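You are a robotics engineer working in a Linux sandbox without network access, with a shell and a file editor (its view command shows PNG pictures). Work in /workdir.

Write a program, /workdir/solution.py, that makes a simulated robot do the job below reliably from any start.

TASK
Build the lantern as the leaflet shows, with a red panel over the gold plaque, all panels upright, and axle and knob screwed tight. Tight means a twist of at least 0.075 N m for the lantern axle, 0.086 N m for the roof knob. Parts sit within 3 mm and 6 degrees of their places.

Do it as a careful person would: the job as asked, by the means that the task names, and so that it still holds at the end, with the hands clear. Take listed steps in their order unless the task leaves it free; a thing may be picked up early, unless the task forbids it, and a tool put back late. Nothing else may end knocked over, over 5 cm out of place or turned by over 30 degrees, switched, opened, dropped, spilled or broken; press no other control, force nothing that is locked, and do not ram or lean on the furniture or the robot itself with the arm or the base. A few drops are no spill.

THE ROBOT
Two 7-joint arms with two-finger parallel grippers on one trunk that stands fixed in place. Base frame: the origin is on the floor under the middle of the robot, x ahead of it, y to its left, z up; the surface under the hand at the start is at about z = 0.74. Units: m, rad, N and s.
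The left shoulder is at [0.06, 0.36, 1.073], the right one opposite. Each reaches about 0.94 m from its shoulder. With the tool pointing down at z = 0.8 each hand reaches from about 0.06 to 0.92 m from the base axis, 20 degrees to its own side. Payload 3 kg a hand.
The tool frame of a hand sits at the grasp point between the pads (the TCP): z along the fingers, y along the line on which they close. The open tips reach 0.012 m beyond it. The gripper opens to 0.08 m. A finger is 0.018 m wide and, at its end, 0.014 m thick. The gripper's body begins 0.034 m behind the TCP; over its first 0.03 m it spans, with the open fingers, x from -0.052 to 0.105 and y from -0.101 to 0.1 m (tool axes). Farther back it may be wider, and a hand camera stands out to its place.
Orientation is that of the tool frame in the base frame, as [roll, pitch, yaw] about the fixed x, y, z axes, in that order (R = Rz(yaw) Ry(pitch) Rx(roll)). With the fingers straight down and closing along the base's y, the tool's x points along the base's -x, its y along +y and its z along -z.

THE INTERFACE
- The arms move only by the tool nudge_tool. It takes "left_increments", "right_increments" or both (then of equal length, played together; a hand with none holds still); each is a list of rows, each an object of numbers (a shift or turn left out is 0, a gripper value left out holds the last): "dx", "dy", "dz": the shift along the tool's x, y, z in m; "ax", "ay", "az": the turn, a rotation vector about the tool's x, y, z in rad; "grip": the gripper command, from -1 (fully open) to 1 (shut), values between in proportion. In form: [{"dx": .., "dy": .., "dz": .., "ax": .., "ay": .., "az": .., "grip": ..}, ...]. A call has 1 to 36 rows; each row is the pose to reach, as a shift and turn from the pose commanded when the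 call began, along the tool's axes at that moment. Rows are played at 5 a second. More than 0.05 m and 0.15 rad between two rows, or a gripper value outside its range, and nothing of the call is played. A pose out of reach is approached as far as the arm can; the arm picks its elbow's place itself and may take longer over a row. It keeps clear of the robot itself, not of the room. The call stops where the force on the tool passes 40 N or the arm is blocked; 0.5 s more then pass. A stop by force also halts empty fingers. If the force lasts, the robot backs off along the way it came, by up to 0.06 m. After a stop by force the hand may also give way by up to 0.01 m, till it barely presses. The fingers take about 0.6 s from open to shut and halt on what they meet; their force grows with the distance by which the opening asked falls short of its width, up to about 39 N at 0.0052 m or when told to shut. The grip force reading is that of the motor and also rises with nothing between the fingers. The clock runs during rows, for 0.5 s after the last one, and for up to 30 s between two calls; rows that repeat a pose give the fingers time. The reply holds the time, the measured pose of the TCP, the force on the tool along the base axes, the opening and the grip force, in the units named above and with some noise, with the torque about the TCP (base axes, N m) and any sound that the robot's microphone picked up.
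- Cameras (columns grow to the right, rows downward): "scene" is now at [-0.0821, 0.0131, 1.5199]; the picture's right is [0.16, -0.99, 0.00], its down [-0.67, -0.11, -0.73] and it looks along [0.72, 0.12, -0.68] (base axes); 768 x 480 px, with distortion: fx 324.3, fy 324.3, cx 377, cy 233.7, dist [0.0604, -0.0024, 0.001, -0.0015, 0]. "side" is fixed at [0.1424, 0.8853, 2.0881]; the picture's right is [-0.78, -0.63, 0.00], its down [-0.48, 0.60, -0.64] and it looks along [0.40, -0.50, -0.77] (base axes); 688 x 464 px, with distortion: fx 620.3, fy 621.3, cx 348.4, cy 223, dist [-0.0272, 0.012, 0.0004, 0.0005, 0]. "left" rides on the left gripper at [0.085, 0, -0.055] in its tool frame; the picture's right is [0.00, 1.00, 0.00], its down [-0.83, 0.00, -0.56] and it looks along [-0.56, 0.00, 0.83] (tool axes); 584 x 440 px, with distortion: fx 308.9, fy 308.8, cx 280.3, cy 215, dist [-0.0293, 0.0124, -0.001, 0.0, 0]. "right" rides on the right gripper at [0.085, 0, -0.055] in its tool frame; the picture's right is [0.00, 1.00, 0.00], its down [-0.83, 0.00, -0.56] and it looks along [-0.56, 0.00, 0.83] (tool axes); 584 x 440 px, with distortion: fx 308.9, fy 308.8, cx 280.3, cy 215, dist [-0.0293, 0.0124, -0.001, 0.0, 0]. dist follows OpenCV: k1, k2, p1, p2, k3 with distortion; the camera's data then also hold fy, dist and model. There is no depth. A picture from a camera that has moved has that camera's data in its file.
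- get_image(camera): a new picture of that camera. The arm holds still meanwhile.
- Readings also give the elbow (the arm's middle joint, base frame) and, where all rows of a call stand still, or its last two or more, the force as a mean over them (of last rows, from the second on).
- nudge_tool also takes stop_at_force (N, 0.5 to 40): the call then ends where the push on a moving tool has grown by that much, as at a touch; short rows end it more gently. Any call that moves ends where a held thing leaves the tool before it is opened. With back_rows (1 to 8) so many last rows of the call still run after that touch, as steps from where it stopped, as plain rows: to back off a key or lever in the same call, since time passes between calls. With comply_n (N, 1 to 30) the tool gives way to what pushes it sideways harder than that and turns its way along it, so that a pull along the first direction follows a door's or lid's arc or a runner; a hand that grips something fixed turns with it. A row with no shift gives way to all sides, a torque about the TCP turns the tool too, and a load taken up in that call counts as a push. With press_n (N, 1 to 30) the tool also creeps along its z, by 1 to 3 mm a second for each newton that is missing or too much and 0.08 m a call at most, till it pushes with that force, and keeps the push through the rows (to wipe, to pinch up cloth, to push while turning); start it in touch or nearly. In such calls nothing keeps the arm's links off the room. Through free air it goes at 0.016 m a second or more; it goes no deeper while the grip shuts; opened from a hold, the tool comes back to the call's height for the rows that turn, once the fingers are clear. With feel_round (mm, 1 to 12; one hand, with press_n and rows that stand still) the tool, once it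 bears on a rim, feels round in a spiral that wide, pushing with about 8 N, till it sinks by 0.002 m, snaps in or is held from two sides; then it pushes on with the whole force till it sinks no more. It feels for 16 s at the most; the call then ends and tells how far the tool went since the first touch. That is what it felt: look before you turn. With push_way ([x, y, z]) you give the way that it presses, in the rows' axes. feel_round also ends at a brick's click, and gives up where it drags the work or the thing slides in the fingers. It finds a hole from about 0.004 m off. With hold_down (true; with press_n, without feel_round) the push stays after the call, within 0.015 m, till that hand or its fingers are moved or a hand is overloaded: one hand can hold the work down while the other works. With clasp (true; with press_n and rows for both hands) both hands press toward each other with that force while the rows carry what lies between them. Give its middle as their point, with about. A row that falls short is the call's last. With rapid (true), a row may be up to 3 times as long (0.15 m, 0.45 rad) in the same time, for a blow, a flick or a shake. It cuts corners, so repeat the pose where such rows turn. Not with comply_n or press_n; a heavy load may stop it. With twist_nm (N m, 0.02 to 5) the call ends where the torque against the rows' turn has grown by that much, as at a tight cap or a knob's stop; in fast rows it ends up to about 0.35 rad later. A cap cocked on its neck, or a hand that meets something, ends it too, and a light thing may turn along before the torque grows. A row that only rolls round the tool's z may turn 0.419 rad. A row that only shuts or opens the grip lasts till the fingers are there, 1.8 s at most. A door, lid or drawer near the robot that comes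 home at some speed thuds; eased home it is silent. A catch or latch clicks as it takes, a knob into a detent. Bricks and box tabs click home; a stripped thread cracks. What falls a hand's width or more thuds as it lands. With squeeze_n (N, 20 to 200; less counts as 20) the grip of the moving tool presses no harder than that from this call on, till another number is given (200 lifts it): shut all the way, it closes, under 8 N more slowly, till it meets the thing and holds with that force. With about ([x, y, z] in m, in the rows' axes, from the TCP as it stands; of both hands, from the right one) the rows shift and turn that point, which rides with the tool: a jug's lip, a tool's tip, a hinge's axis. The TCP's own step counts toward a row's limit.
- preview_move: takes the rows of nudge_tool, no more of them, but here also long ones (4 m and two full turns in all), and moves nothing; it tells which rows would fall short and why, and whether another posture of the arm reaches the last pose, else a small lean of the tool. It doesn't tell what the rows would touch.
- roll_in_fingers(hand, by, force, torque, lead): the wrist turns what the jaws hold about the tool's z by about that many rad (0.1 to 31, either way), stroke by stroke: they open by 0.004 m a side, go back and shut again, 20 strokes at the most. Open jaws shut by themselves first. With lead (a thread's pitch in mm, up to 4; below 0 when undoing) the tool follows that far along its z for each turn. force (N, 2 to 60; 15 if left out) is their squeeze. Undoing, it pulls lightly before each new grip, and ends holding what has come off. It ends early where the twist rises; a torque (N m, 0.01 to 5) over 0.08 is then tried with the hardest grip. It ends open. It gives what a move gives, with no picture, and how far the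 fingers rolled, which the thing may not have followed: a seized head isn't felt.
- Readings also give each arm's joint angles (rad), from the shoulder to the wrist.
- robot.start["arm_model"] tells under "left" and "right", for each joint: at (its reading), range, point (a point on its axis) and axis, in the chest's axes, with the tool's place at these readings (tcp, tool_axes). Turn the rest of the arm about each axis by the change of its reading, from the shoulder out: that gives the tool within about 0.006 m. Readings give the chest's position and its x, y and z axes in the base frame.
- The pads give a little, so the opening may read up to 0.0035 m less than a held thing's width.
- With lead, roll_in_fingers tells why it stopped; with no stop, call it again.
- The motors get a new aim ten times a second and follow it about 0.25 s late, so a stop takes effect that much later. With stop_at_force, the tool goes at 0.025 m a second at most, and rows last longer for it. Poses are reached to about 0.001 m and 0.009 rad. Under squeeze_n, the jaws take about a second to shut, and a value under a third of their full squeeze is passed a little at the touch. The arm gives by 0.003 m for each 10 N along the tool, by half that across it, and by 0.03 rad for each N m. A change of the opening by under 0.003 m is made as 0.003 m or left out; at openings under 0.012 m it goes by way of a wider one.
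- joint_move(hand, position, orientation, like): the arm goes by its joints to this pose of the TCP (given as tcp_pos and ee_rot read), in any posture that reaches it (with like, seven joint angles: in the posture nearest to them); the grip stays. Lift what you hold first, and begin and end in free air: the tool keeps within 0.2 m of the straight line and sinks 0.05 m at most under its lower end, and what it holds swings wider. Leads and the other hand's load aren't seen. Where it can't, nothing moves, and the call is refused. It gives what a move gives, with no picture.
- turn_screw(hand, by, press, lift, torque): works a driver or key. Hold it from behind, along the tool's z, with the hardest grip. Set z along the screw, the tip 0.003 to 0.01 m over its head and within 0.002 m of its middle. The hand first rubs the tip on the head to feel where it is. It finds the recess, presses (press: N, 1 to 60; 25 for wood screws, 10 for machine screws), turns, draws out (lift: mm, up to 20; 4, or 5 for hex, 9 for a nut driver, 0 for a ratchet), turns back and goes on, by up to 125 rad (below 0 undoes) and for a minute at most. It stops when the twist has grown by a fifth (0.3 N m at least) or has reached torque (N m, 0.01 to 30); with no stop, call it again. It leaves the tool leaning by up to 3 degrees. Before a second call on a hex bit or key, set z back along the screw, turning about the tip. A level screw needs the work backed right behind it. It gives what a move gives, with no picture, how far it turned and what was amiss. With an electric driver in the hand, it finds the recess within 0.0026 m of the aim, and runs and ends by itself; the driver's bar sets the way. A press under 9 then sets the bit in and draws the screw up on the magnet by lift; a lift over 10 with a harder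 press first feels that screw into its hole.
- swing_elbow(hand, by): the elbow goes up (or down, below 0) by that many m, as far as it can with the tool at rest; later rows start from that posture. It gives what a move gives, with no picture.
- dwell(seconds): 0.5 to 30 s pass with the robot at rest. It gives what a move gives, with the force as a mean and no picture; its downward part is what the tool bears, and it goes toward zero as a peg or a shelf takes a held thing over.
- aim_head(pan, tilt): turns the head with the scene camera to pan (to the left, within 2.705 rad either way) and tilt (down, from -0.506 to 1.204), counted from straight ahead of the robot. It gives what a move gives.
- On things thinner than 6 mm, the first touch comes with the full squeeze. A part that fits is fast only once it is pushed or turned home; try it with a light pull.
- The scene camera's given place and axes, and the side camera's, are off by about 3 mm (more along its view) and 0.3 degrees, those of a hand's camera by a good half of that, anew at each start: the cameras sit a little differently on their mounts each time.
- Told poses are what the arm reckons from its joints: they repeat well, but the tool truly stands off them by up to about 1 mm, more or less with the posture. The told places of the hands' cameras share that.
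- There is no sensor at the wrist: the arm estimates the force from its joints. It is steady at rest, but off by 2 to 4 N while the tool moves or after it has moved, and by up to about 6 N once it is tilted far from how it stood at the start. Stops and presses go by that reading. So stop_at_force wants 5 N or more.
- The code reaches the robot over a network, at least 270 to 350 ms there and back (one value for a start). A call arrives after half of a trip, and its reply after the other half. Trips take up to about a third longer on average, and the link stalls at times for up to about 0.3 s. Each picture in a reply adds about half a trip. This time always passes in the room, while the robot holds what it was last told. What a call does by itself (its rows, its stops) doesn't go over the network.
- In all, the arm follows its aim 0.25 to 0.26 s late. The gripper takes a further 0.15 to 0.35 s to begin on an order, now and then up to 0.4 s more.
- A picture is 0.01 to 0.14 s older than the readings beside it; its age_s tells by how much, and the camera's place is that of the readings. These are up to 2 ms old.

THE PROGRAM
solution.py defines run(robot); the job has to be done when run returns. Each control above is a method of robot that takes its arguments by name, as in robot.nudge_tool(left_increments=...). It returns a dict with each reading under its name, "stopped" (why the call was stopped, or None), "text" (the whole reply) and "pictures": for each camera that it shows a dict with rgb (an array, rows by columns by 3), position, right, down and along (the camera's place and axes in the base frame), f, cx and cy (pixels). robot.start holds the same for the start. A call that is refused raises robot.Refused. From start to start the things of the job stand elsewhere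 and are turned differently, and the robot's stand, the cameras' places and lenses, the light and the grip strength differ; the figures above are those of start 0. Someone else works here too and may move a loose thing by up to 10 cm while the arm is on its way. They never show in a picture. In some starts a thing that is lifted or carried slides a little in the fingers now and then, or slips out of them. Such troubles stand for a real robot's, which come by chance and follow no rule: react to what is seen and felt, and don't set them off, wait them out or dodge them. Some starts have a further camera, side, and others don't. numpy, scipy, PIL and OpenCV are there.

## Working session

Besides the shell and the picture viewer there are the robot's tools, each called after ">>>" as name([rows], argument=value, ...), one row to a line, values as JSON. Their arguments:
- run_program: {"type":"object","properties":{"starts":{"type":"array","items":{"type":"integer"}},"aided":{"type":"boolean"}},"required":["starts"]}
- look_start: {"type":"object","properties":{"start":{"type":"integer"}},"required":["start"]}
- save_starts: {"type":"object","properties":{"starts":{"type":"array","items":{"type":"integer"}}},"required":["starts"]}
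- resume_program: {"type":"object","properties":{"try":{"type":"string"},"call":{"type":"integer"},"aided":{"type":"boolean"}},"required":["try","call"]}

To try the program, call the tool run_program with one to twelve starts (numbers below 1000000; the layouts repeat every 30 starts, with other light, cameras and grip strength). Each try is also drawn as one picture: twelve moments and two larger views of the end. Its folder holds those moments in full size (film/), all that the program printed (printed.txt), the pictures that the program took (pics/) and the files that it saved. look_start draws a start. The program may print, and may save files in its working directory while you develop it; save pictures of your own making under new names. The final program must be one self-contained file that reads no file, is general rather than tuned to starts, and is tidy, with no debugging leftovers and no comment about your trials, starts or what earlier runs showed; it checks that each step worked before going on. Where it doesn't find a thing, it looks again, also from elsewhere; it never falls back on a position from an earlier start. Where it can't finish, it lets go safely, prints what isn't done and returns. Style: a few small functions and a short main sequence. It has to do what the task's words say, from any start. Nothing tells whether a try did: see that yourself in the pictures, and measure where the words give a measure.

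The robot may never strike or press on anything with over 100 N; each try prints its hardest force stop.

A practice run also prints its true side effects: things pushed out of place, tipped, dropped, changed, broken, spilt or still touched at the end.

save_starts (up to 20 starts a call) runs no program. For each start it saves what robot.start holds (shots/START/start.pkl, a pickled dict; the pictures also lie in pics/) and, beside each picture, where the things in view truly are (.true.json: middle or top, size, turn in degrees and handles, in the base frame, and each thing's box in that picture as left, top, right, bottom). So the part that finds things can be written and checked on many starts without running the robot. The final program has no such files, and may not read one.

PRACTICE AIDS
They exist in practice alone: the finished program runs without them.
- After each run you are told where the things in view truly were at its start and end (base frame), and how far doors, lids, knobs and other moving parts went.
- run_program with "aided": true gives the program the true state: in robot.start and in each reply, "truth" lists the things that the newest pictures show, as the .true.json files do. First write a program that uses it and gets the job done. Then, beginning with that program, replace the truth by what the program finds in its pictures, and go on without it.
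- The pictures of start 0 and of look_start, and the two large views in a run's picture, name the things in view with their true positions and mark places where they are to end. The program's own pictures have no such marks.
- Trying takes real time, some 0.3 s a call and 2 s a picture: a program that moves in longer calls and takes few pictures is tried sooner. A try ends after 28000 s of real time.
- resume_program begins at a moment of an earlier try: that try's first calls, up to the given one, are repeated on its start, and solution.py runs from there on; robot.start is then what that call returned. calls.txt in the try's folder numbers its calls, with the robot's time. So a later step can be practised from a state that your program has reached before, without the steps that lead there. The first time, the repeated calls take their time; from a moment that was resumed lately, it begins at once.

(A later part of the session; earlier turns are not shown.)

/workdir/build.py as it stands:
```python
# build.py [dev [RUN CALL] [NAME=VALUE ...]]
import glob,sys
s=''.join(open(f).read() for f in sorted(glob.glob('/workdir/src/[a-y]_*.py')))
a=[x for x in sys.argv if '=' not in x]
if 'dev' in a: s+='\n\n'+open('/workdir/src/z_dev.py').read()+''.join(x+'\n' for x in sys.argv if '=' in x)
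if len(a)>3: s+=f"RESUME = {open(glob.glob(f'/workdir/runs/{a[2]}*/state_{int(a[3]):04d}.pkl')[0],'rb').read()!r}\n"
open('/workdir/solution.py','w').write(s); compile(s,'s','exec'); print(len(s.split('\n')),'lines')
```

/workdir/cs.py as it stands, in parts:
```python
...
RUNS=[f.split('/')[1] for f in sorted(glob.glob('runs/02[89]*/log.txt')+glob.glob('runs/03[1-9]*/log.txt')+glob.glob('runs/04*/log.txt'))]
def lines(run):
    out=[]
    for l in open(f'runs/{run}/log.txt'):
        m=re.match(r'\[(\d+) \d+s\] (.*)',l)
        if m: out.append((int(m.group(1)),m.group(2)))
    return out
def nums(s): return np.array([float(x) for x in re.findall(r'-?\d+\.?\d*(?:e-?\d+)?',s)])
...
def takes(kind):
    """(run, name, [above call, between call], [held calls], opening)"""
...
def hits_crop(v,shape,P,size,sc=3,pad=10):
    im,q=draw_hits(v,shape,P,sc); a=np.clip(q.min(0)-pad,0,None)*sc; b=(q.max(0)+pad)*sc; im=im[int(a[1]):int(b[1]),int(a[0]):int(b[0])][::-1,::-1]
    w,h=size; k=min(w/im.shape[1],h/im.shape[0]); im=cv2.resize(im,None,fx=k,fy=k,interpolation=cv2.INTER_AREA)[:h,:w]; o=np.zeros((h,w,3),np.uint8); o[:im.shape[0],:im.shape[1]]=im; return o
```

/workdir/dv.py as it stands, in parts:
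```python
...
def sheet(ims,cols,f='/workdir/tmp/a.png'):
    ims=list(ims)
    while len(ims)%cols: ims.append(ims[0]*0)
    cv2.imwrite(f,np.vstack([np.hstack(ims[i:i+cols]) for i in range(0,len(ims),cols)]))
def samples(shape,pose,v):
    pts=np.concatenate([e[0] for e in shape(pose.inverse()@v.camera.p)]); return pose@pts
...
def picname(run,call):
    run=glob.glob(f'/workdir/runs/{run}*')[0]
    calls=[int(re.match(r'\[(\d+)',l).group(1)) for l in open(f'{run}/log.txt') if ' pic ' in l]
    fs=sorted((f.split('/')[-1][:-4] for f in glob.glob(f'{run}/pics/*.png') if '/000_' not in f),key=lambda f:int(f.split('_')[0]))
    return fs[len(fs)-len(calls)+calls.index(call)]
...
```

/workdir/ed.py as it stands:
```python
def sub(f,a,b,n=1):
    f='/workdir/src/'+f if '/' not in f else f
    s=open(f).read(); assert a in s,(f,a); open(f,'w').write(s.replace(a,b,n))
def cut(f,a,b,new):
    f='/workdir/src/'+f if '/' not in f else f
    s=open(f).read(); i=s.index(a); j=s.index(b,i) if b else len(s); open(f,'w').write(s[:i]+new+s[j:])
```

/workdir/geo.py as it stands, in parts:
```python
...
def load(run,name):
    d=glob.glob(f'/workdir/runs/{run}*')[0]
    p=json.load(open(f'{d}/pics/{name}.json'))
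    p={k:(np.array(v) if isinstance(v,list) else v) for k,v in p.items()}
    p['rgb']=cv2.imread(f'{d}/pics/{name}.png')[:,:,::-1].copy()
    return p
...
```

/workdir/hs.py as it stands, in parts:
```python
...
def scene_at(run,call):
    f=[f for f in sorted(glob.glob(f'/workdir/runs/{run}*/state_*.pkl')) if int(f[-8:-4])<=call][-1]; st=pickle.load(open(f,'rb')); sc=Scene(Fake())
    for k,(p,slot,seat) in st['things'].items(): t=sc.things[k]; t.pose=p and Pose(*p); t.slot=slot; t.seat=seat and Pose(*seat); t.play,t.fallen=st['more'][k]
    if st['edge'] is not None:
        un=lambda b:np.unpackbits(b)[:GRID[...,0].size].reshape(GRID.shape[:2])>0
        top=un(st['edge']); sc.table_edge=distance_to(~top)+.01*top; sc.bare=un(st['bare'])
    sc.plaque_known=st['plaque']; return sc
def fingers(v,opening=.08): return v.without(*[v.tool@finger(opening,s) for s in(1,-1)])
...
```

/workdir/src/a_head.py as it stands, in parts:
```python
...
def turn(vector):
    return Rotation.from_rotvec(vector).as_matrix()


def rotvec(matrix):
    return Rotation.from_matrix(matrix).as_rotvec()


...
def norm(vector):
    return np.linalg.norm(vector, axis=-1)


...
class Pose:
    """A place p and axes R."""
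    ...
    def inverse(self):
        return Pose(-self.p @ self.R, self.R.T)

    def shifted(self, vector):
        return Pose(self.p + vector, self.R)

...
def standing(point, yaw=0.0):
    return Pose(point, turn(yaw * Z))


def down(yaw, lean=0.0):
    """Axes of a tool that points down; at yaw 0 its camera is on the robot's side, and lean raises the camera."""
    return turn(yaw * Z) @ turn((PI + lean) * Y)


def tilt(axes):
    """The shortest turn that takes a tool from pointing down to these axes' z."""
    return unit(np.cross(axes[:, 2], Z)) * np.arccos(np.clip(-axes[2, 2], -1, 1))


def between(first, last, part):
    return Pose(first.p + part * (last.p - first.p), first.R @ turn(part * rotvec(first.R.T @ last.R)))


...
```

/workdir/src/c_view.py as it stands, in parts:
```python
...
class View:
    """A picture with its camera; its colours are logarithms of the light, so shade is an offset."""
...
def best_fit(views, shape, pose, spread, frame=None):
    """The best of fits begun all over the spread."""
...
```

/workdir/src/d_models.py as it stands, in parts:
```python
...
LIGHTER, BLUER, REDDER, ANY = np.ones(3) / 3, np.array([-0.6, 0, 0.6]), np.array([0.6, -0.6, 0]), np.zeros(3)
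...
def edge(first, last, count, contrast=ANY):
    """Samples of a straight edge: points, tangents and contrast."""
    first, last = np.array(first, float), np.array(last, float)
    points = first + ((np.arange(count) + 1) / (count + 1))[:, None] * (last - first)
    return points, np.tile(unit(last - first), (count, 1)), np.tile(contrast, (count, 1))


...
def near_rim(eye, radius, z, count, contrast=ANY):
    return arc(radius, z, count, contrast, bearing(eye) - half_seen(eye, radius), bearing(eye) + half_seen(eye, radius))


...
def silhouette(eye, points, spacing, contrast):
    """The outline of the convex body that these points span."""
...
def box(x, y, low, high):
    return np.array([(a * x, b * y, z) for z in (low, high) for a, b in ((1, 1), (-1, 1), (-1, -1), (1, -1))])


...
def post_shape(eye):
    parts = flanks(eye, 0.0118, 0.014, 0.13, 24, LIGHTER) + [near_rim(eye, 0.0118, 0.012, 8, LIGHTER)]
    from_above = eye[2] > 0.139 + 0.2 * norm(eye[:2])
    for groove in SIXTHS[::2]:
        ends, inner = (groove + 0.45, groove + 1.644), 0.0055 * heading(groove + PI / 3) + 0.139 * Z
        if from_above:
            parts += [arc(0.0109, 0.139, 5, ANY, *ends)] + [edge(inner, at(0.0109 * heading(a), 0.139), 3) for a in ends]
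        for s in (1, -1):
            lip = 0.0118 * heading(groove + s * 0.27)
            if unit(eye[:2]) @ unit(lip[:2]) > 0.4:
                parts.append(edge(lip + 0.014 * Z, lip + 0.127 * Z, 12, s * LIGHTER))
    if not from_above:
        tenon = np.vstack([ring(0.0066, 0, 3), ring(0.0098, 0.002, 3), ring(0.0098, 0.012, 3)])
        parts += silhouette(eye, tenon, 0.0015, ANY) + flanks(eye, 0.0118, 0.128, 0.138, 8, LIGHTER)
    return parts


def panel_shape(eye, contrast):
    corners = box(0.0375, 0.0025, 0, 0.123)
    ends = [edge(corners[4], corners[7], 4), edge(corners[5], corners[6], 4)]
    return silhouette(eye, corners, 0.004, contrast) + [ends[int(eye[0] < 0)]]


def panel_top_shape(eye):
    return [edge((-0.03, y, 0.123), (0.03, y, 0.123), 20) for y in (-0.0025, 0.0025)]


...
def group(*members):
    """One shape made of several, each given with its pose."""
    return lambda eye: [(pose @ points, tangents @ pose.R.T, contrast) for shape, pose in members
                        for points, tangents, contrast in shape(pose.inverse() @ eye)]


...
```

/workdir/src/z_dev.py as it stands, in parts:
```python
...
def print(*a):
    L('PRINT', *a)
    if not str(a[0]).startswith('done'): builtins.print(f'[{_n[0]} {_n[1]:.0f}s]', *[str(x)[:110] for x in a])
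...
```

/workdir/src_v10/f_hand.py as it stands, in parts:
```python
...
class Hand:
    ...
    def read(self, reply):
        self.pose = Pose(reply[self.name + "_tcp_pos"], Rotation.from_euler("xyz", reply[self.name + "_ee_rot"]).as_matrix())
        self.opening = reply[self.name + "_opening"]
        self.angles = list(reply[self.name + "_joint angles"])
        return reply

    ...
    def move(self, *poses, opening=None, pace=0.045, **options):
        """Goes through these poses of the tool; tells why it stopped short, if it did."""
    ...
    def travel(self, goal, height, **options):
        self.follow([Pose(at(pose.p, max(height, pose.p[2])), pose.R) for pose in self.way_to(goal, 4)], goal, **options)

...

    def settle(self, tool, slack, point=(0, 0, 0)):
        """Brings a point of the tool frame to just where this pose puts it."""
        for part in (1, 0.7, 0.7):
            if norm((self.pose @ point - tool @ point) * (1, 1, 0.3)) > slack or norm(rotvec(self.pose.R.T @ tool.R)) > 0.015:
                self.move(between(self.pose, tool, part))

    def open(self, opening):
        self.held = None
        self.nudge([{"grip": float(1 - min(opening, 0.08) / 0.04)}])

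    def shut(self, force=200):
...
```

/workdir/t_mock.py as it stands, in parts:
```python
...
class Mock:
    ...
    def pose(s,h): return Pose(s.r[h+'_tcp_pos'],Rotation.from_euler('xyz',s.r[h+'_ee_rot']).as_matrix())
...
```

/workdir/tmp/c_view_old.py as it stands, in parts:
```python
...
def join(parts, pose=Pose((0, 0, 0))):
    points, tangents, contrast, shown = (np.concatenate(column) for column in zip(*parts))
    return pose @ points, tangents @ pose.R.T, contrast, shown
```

View /workdir/tmp/a.png

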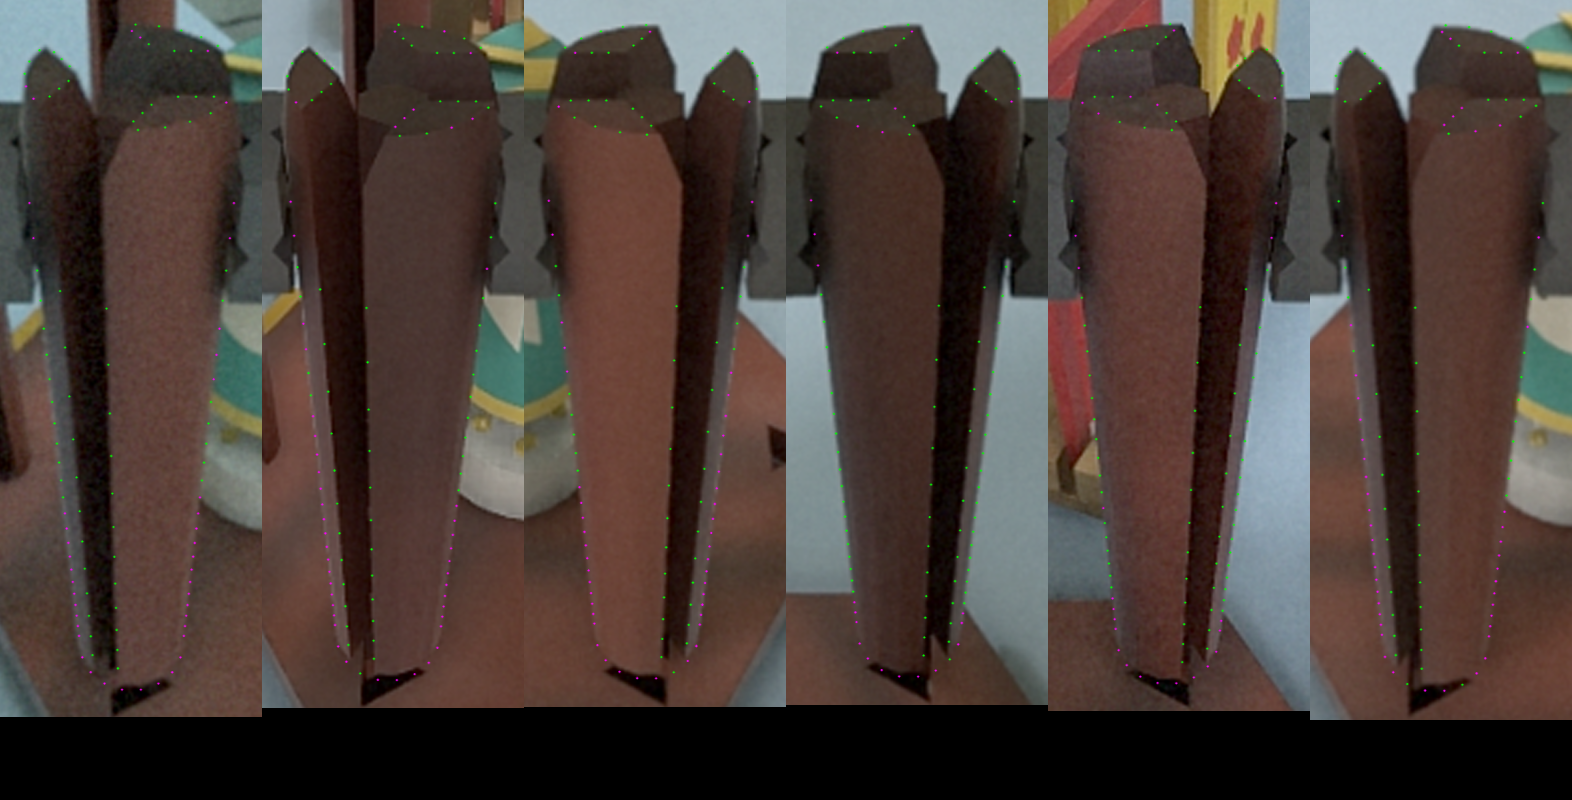

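```bash
cd /workdir && python - <<'EOF'
from cs import *
E=[]
for t in takes('post'):
    if len(t['see'])>1:
        p=load(t['run'],picname(t['run'],t['see'][1][0])); R=View(p).camera.R@MOUNT.R.T
        p0=load(t['run'],'000_'+t['hand']); R0=View(p0).camera.R@MOUNT.R.T
        e=tilt(R)@R-tilt(R0)@R0
        if norm(e)<.05: E.append(e*1e3)
E=np.array(E); print(len(E),E.mean(0),E.std(0),abs(E).max(0))
# scatter of settle moves
D=[]
for run in RUNS:
    L=lines(run); seq=[]
    for c,l in L:
        m=re.match(r'nudge . (\d+) +\[([^\]]*)\] F',l)
        if 'see_lantern' in l: seq=[]
        elif m and m.group(1)=='1': seq.append(nums(m.group(2)))
        elif "'stop_at_force': 8" in l and seq is not None:
            if seq: D.append(len(seq))
            seq=[]
print(np.bincount(D))
EOF
```

```text
91 [0.7134 0.1273 0.    ] [5.9435 2.9764 0.    ] [45.3517 10.1681  0.    ]
[  0 105  56  74   2   1   1]
```

```bash
cd /workdir && cat > tmp/exp_settle.py <<'EOF'


def run(robot):
    import pickle
    hand = Hand(robot, "left"); dice = np.random.default_rng(1); foot = np.array([0, 0, 0.127]); out = []
    for place, yaw in (((0.64, 0.09, 1.0), -0.8), ((0.66, 0.0, 1.0), -1.6), ((0.58, 0.1, 1.0), 0.4)):
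        hand.travel(Pose(place, down(yaw)), 1.05)
        for trial in range(3):
            for kind in "ABCD":
                goal = Pose(np.array(place) + np.r_[dice.normal(0, 0.002, 2), -0.03], down(yaw + dice.normal(0, 0.02)))
                hand.move(Pose(place, down(yaw)))
                hand.move(goal)
                errors = []
                for k in range(5):
                    error = goal @ foot - hand.pose @ foot
                    errors.append(np.r_[error, rotvec(goal.R @ hand.pose.R.T)])
                    if k == 4:
                        break
                    if kind == "A":
                        hand.move(between(hand.pose, goal, 0.7))
                    elif kind == "B":
                        hand.move(hand.pose.shifted(error))
                    elif kind == "C":
                        hand.move(hand.pose.shifted(error * (0.6, 0.6, 0)))
                    else:
                        hand.move(hand.pose.shifted(error * (0.8, 0.8, 0) + 0.004 * Z), hand.pose.shifted(error * (0.8, 0.8, 0)))
                hand.move(hand.pose.shifted(-0.006 * Z), pace=0.0035, stop_at_force=8)
                errors.append(np.r_[goal @ foot - hand.pose @ foot, rotvec(goal.R @ hand.pose.R.T)])
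                out.append((kind, np.array(errors)))
    pickle.dump(out, open("settle.pkl", "wb"))
EOF
python - <<'EOF'
s=''.join(open(f'/workdir/src/{f}').read() for f in ('a_head.py','c_view.py','d_models.py','e_search.py','f_hand.py'))+open('/workdir/tmp/exp_settle.py').read()
open('/workdir/solution.py','w').write(s); compile(s,'s','exec')
EOF
```

```text
(no output)
```

>>> run_program(starts=[60], aided=true)

```text
start 60: the program ran to its end; ended at 305 s after 255 calls; force stops 0; side effects: none; picture: runs/034_start60/film.png
truly, at the start (base frame, m): lantern base middle [0.862, 0.076, 0.759], turned -101.0 degrees; ring lamp middle [0.609, 0.21, 0.75], turned -122.0 degrees; carp drum middle [0.669, 0.007, 0.775], turned 178.0 degrees; grooved post middle [0.662, 0.505, 0.817], turned 0.0 degrees; grooved post middle [0.662, 0.43, 0.817], turned 0.0 degrees; grooved post middle [0.662, 0.355, 0.817], turned 0.0 degrees; grooved post middle [0.728, 0.505, 0.817], turned 0.0 degrees; grooved post middle [0.728, 0.43, 0.817], turned 0.0 degrees; grooved post middle [0.728, 0.355, 0.817], turned 0.0 degrees; red silk panel middle [0.67, -0.136, 0.809], turned -101.0 degrees; yellow silk panel middle [0.65, -0.244, 0.809], turned -101.0 degrees; red silk panel middle [0.721, -0.146, 0.809], turned -101.0 degrees; yellow silk panel middle [0.701, -0.254, 0.809], turned -101.0 degrees; red silk panel middle [0.772, -0.155, 0.809], turned -101.0 degrees; yellow silk panel middle [0.747, -0.263, 0.809], turned -101.0 degrees; lantern roof middle [0.949, 0.404, 0.767], turned 79.0 degrees
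truly, at the end (base frame, m): lantern base middle [0.862, 0.076, 0.759], turned -101.0 degrees; ring lamp middle [0.609, 0.21, 0.75], turned -122.0 degrees; carp drum middle [0.669, 0.007, 0.775], turned 178.0 degrees; grooved post middle [0.662, 0.505, 0.817], turned 0.0 degrees; grooved post middle [0.662, 0.43, 0.817], turned 0.0 degrees; grooved post middle [0.662, 0.355, 0.817], turned 0.0 degrees; grooved post middle [0.728, 0.505, 0.817], turned 0.0 degrees; grooved post middle [0.728, 0.43, 0.817], turned 0.0 degrees; grooved post middle [0.728, 0.355, 0.817], turned 0.0 degrees; red silk panel middle [0.67, -0.136, 0.809], turned -101.0 degrees; yellow silk panel middle [0.65, -0.244, 0.809], turned -101.0 degrees; red silk panel middle [0.721, -0.146, 0.809], turned -101.0 degrees; yellow silk panel middle [0.701, -0.254, 0.809], turned -101.0 degrees; red silk panel middle [0.772, -0.155, 0.809], turned -101.0 degrees; yellow silk panel middle [0.747, -0.263, 0.809], turned -101.0 degrees; lantern roof middle [0.949, 0.404, 0.767], turned 79.0 degrees
```

```bash
cd /workdir && python build.py dev && python - <<'EOF'
import pickle,numpy as np
np.set_printoptions(precision=2,suppress=True,linewidth=170)
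o=pickle.load(open('runs/034_start60/settle.pkl','rb'))
for k in 'ABCD':
    E=np.array([e for kk,e in o if kk==k])*1e3; n=np.linalg.norm(E[:,:,:2],axis=2)
    print(k,'rms foot error',np.sqrt((n**2).mean(0)),'rot',np.sqrt((E[:,:,3:]**2).sum(2).mean(0)),'drift in lowering',np.sqrt(((E[:,5,:2]-E[:,4,:2])**2).sum(1).mean()))
    print(n[:,:])
EOF
```

```text
1760 lines
A rms foot error [0.68 0.65 0.84 0.59 0.77 0.76] rot [5.19 4.32 6.26 5.27 5.78 6.14] drift in lowering 0.447834113766013
[[1.06 0.03 0.18 1.08 1.04 1.14]
 [0.49 0.26 1.69 0.65 0.81 0.83]
 [0.71 0.54 0.91 0.39 0.48 0.54]
 [0.53 0.62 0.44 0.47 0.13 0.24]
 [0.85 0.96 0.77 0.51 0.53 0.7 ]
 [0.51 0.6  0.53 0.47 0.89 0.84]
 [0.75 0.64 0.68 0.44 0.85 0.61]
 [0.46 0.93 0.92 0.46 0.97 1.05]
 [0.55 0.72 0.54 0.54 0.8  0.45]]
B rms foot error [0.9  0.74 0.72 0.57 0.67 0.64] rot [5.57 5.31 5.38 5.48 5.16 5.17] drift in lowering 0.4016094535141305
[[0.49 0.36 0.71 0.36 0.86 0.43]
 [0.46 0.32 0.53 0.6  0.41 0.31]
 [0.61 1.   0.9  0.63 0.95 0.73]
 [0.8  0.96 0.43 0.24 0.47 0.71]
 [1.67 1.   1.01 0.26 0.55 1.11]
 [0.72 0.55 0.55 0.38 0.94 0.62]
 [1.13 0.51 0.67 0.06 0.17 0.28]
 [0.73 0.78 0.87 0.63 0.78 0.57]
 [0.83 0.82 0.58 1.17 0.49 0.55]]
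C rms foot error [0.86 0.46 0.45 0.49 0.6  0.61] rot [5.28 5.17 5.17 5.22 5.17 5.17] drift in lowering 0.5497474167490213
[[0.5  0.36 0.36 0.67 0.53 0.49]
 [0.89 0.76 0.76 0.69 0.56 0.48]
 [0.32 0.4  0.5  0.5  0.05 0.34]
 [0.83 0.32 0.32 0.32 1.29 0.98]
 [0.3  0.41 0.45 0.73 0.48 0.39]
 [0.92 0.34 0.34 0.12 0.12 0.12]
 [0.97 0.14 0.14 0.14 0.14 0.75]
 [1.07 0.63 0.51 0.54 0.66 0.81]
 [1.35 0.45 0.35 0.24 0.49 0.63]]
D rms foot error [0.96 0.61 0.58 0.42 0.47 0.47] rot [6.45 6.07 6.07 6.09 6.09 6.18] drift in lowering 0.24785293352714427
[[0.26 0.18 0.17 0.24 0.17 0.36]
 [0.68 0.65 1.09 0.46 0.6  0.76]
 [0.87 0.1  0.2  0.11 0.19 0.1 ]
 [1.29 0.67 0.61 0.59 0.33 0.51]
 [1.02 0.63 0.1  0.33 0.49 0.48]
 [0.79 0.97 0.99 0.63 0.53 0.36]
 [1.43 0.87 0.35 0.29 0.51 0.43]
 [0.47 0.47 0.18 0.13 0.06 0.1 ]
 [1.18 0.39 0.48 0.57 0.83 0.66]]
```

```bash
cd /workdir && python - <<'EOF'
from ed import *
cut('f_hand.py','    def settle(','    def open(','''    def settle(self, tool, slack, point=(0, 0, 0)):
        """Brings a point of the tool frame to just where this pose puts it; small steps come out best from above."""
        for _ in range(7):
            error = tool @ point - self.pose @ point
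            if norm(error) > 0.004 or norm(rotvec(self.pose.R.T @ tool.R)) > 0.015:
                self.move(tool)
            elif norm(error * (1, 1, 0.2)) > slack:
                self.move(self.pose.shifted(0.7 * error + 0.004 * Z), self.pose.shifted(0.7 * error))

''')
cut('d_models.py','def panel_shape','def panel_top_shape','''def panel_shape(eye, contrast):
    """Seen edge on, only three short edges tell where a panel is along its width; they get many samples."""
    x, y = np.sign(eye[0]) * np.array([0.0375, 0.0025])
    ends = [edge((-x, y, 0.123), (-x, -y, 0.123), 10, contrast), edge((x, -y, 0), (x, y, 0), 8, contrast), edge((x, -y, 0.123), (x, y, 0.123), 10)]
    edge_on = abs(eye[1]) < 0.04 < abs(eye[0]) and eye[2] > 0.123
    return silhouette(eye, box(0.0375, 0.0025, 0, 0.123), 0.005, contrast) + (ends if edge_on else [])


''')
sub('d_models.py','near_rim(eye, 0.0118, 0.012, 8, LIGHTER)','near_rim(eye, 0.0118, 0.0133, 8, LIGHTER)')
EOF
cat > t49.py <<'EOF'
from cs import *
T=list(takes('panel')); ims=[]
for t in [T[i] for i in (0,3,12,15,36,47,49,50,54)]:
    sc=scene_at(t['run'],t['call']); part=sc.things[t['name']]; v=fingers(VC(t['run'],t['see'][0][0]),.023)
    best=max((best_fit([v],part.shape,part.pose@Pose((dx,0,0),turn(l*X)),(.004,.004,.0008,.04,.003,.05),standing(part.pose.p,part.pose.yaw)) for l in(-.08,0,.08) for dx in(-.006,.006)),key=lambda r:r[1])
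    d=part.pose.inverse()@best[0]; print(t['run'],t['name'],(d.p*1e3).round(1),(rotvec(d.R)*1e3).round(),round(best[1],2)); ims.append(hits_crop(v,part.shape,best[0],(174,800),4))
sheet(ims,9)
EOF
python t49.py
```

```text
028_start76 red panel 1 [-3.9  1.2 -0.6] [-41.  -1.  -2.] 0.78
028_start76 yellow panel 1 [-4.2 -1.  -0.1] [-58.   0.  -7.] 0.49
028_start90 red panel 1 [-1.3  0.3  0.2] [-43.   1.  -4.] 0.5
028_start90 yellow panel 1 [-1.6 -1.6 -0.1] [-62.   0.  -2.] 0.38
032_start150 red panel 1 [-2.9 -0.5  0.7] [-41.   0.  -5.] 0.56
033_start183 yellow panel 1 [-2.3  2.1  0.4] [-73.   1.  -4.] 0.46
033_start185 red panel 1 [-2.   1.  -0.8] [-82.   0. -18.] 0.81
033_start189 red panel 1 [-2.3  0.4  0.5] [-44.  -0.  -2.] 0.62
033_start189 yellow panel 2 [-1.1  0.2 -0.2] [-50.  -0.  -0.] 0.64
```

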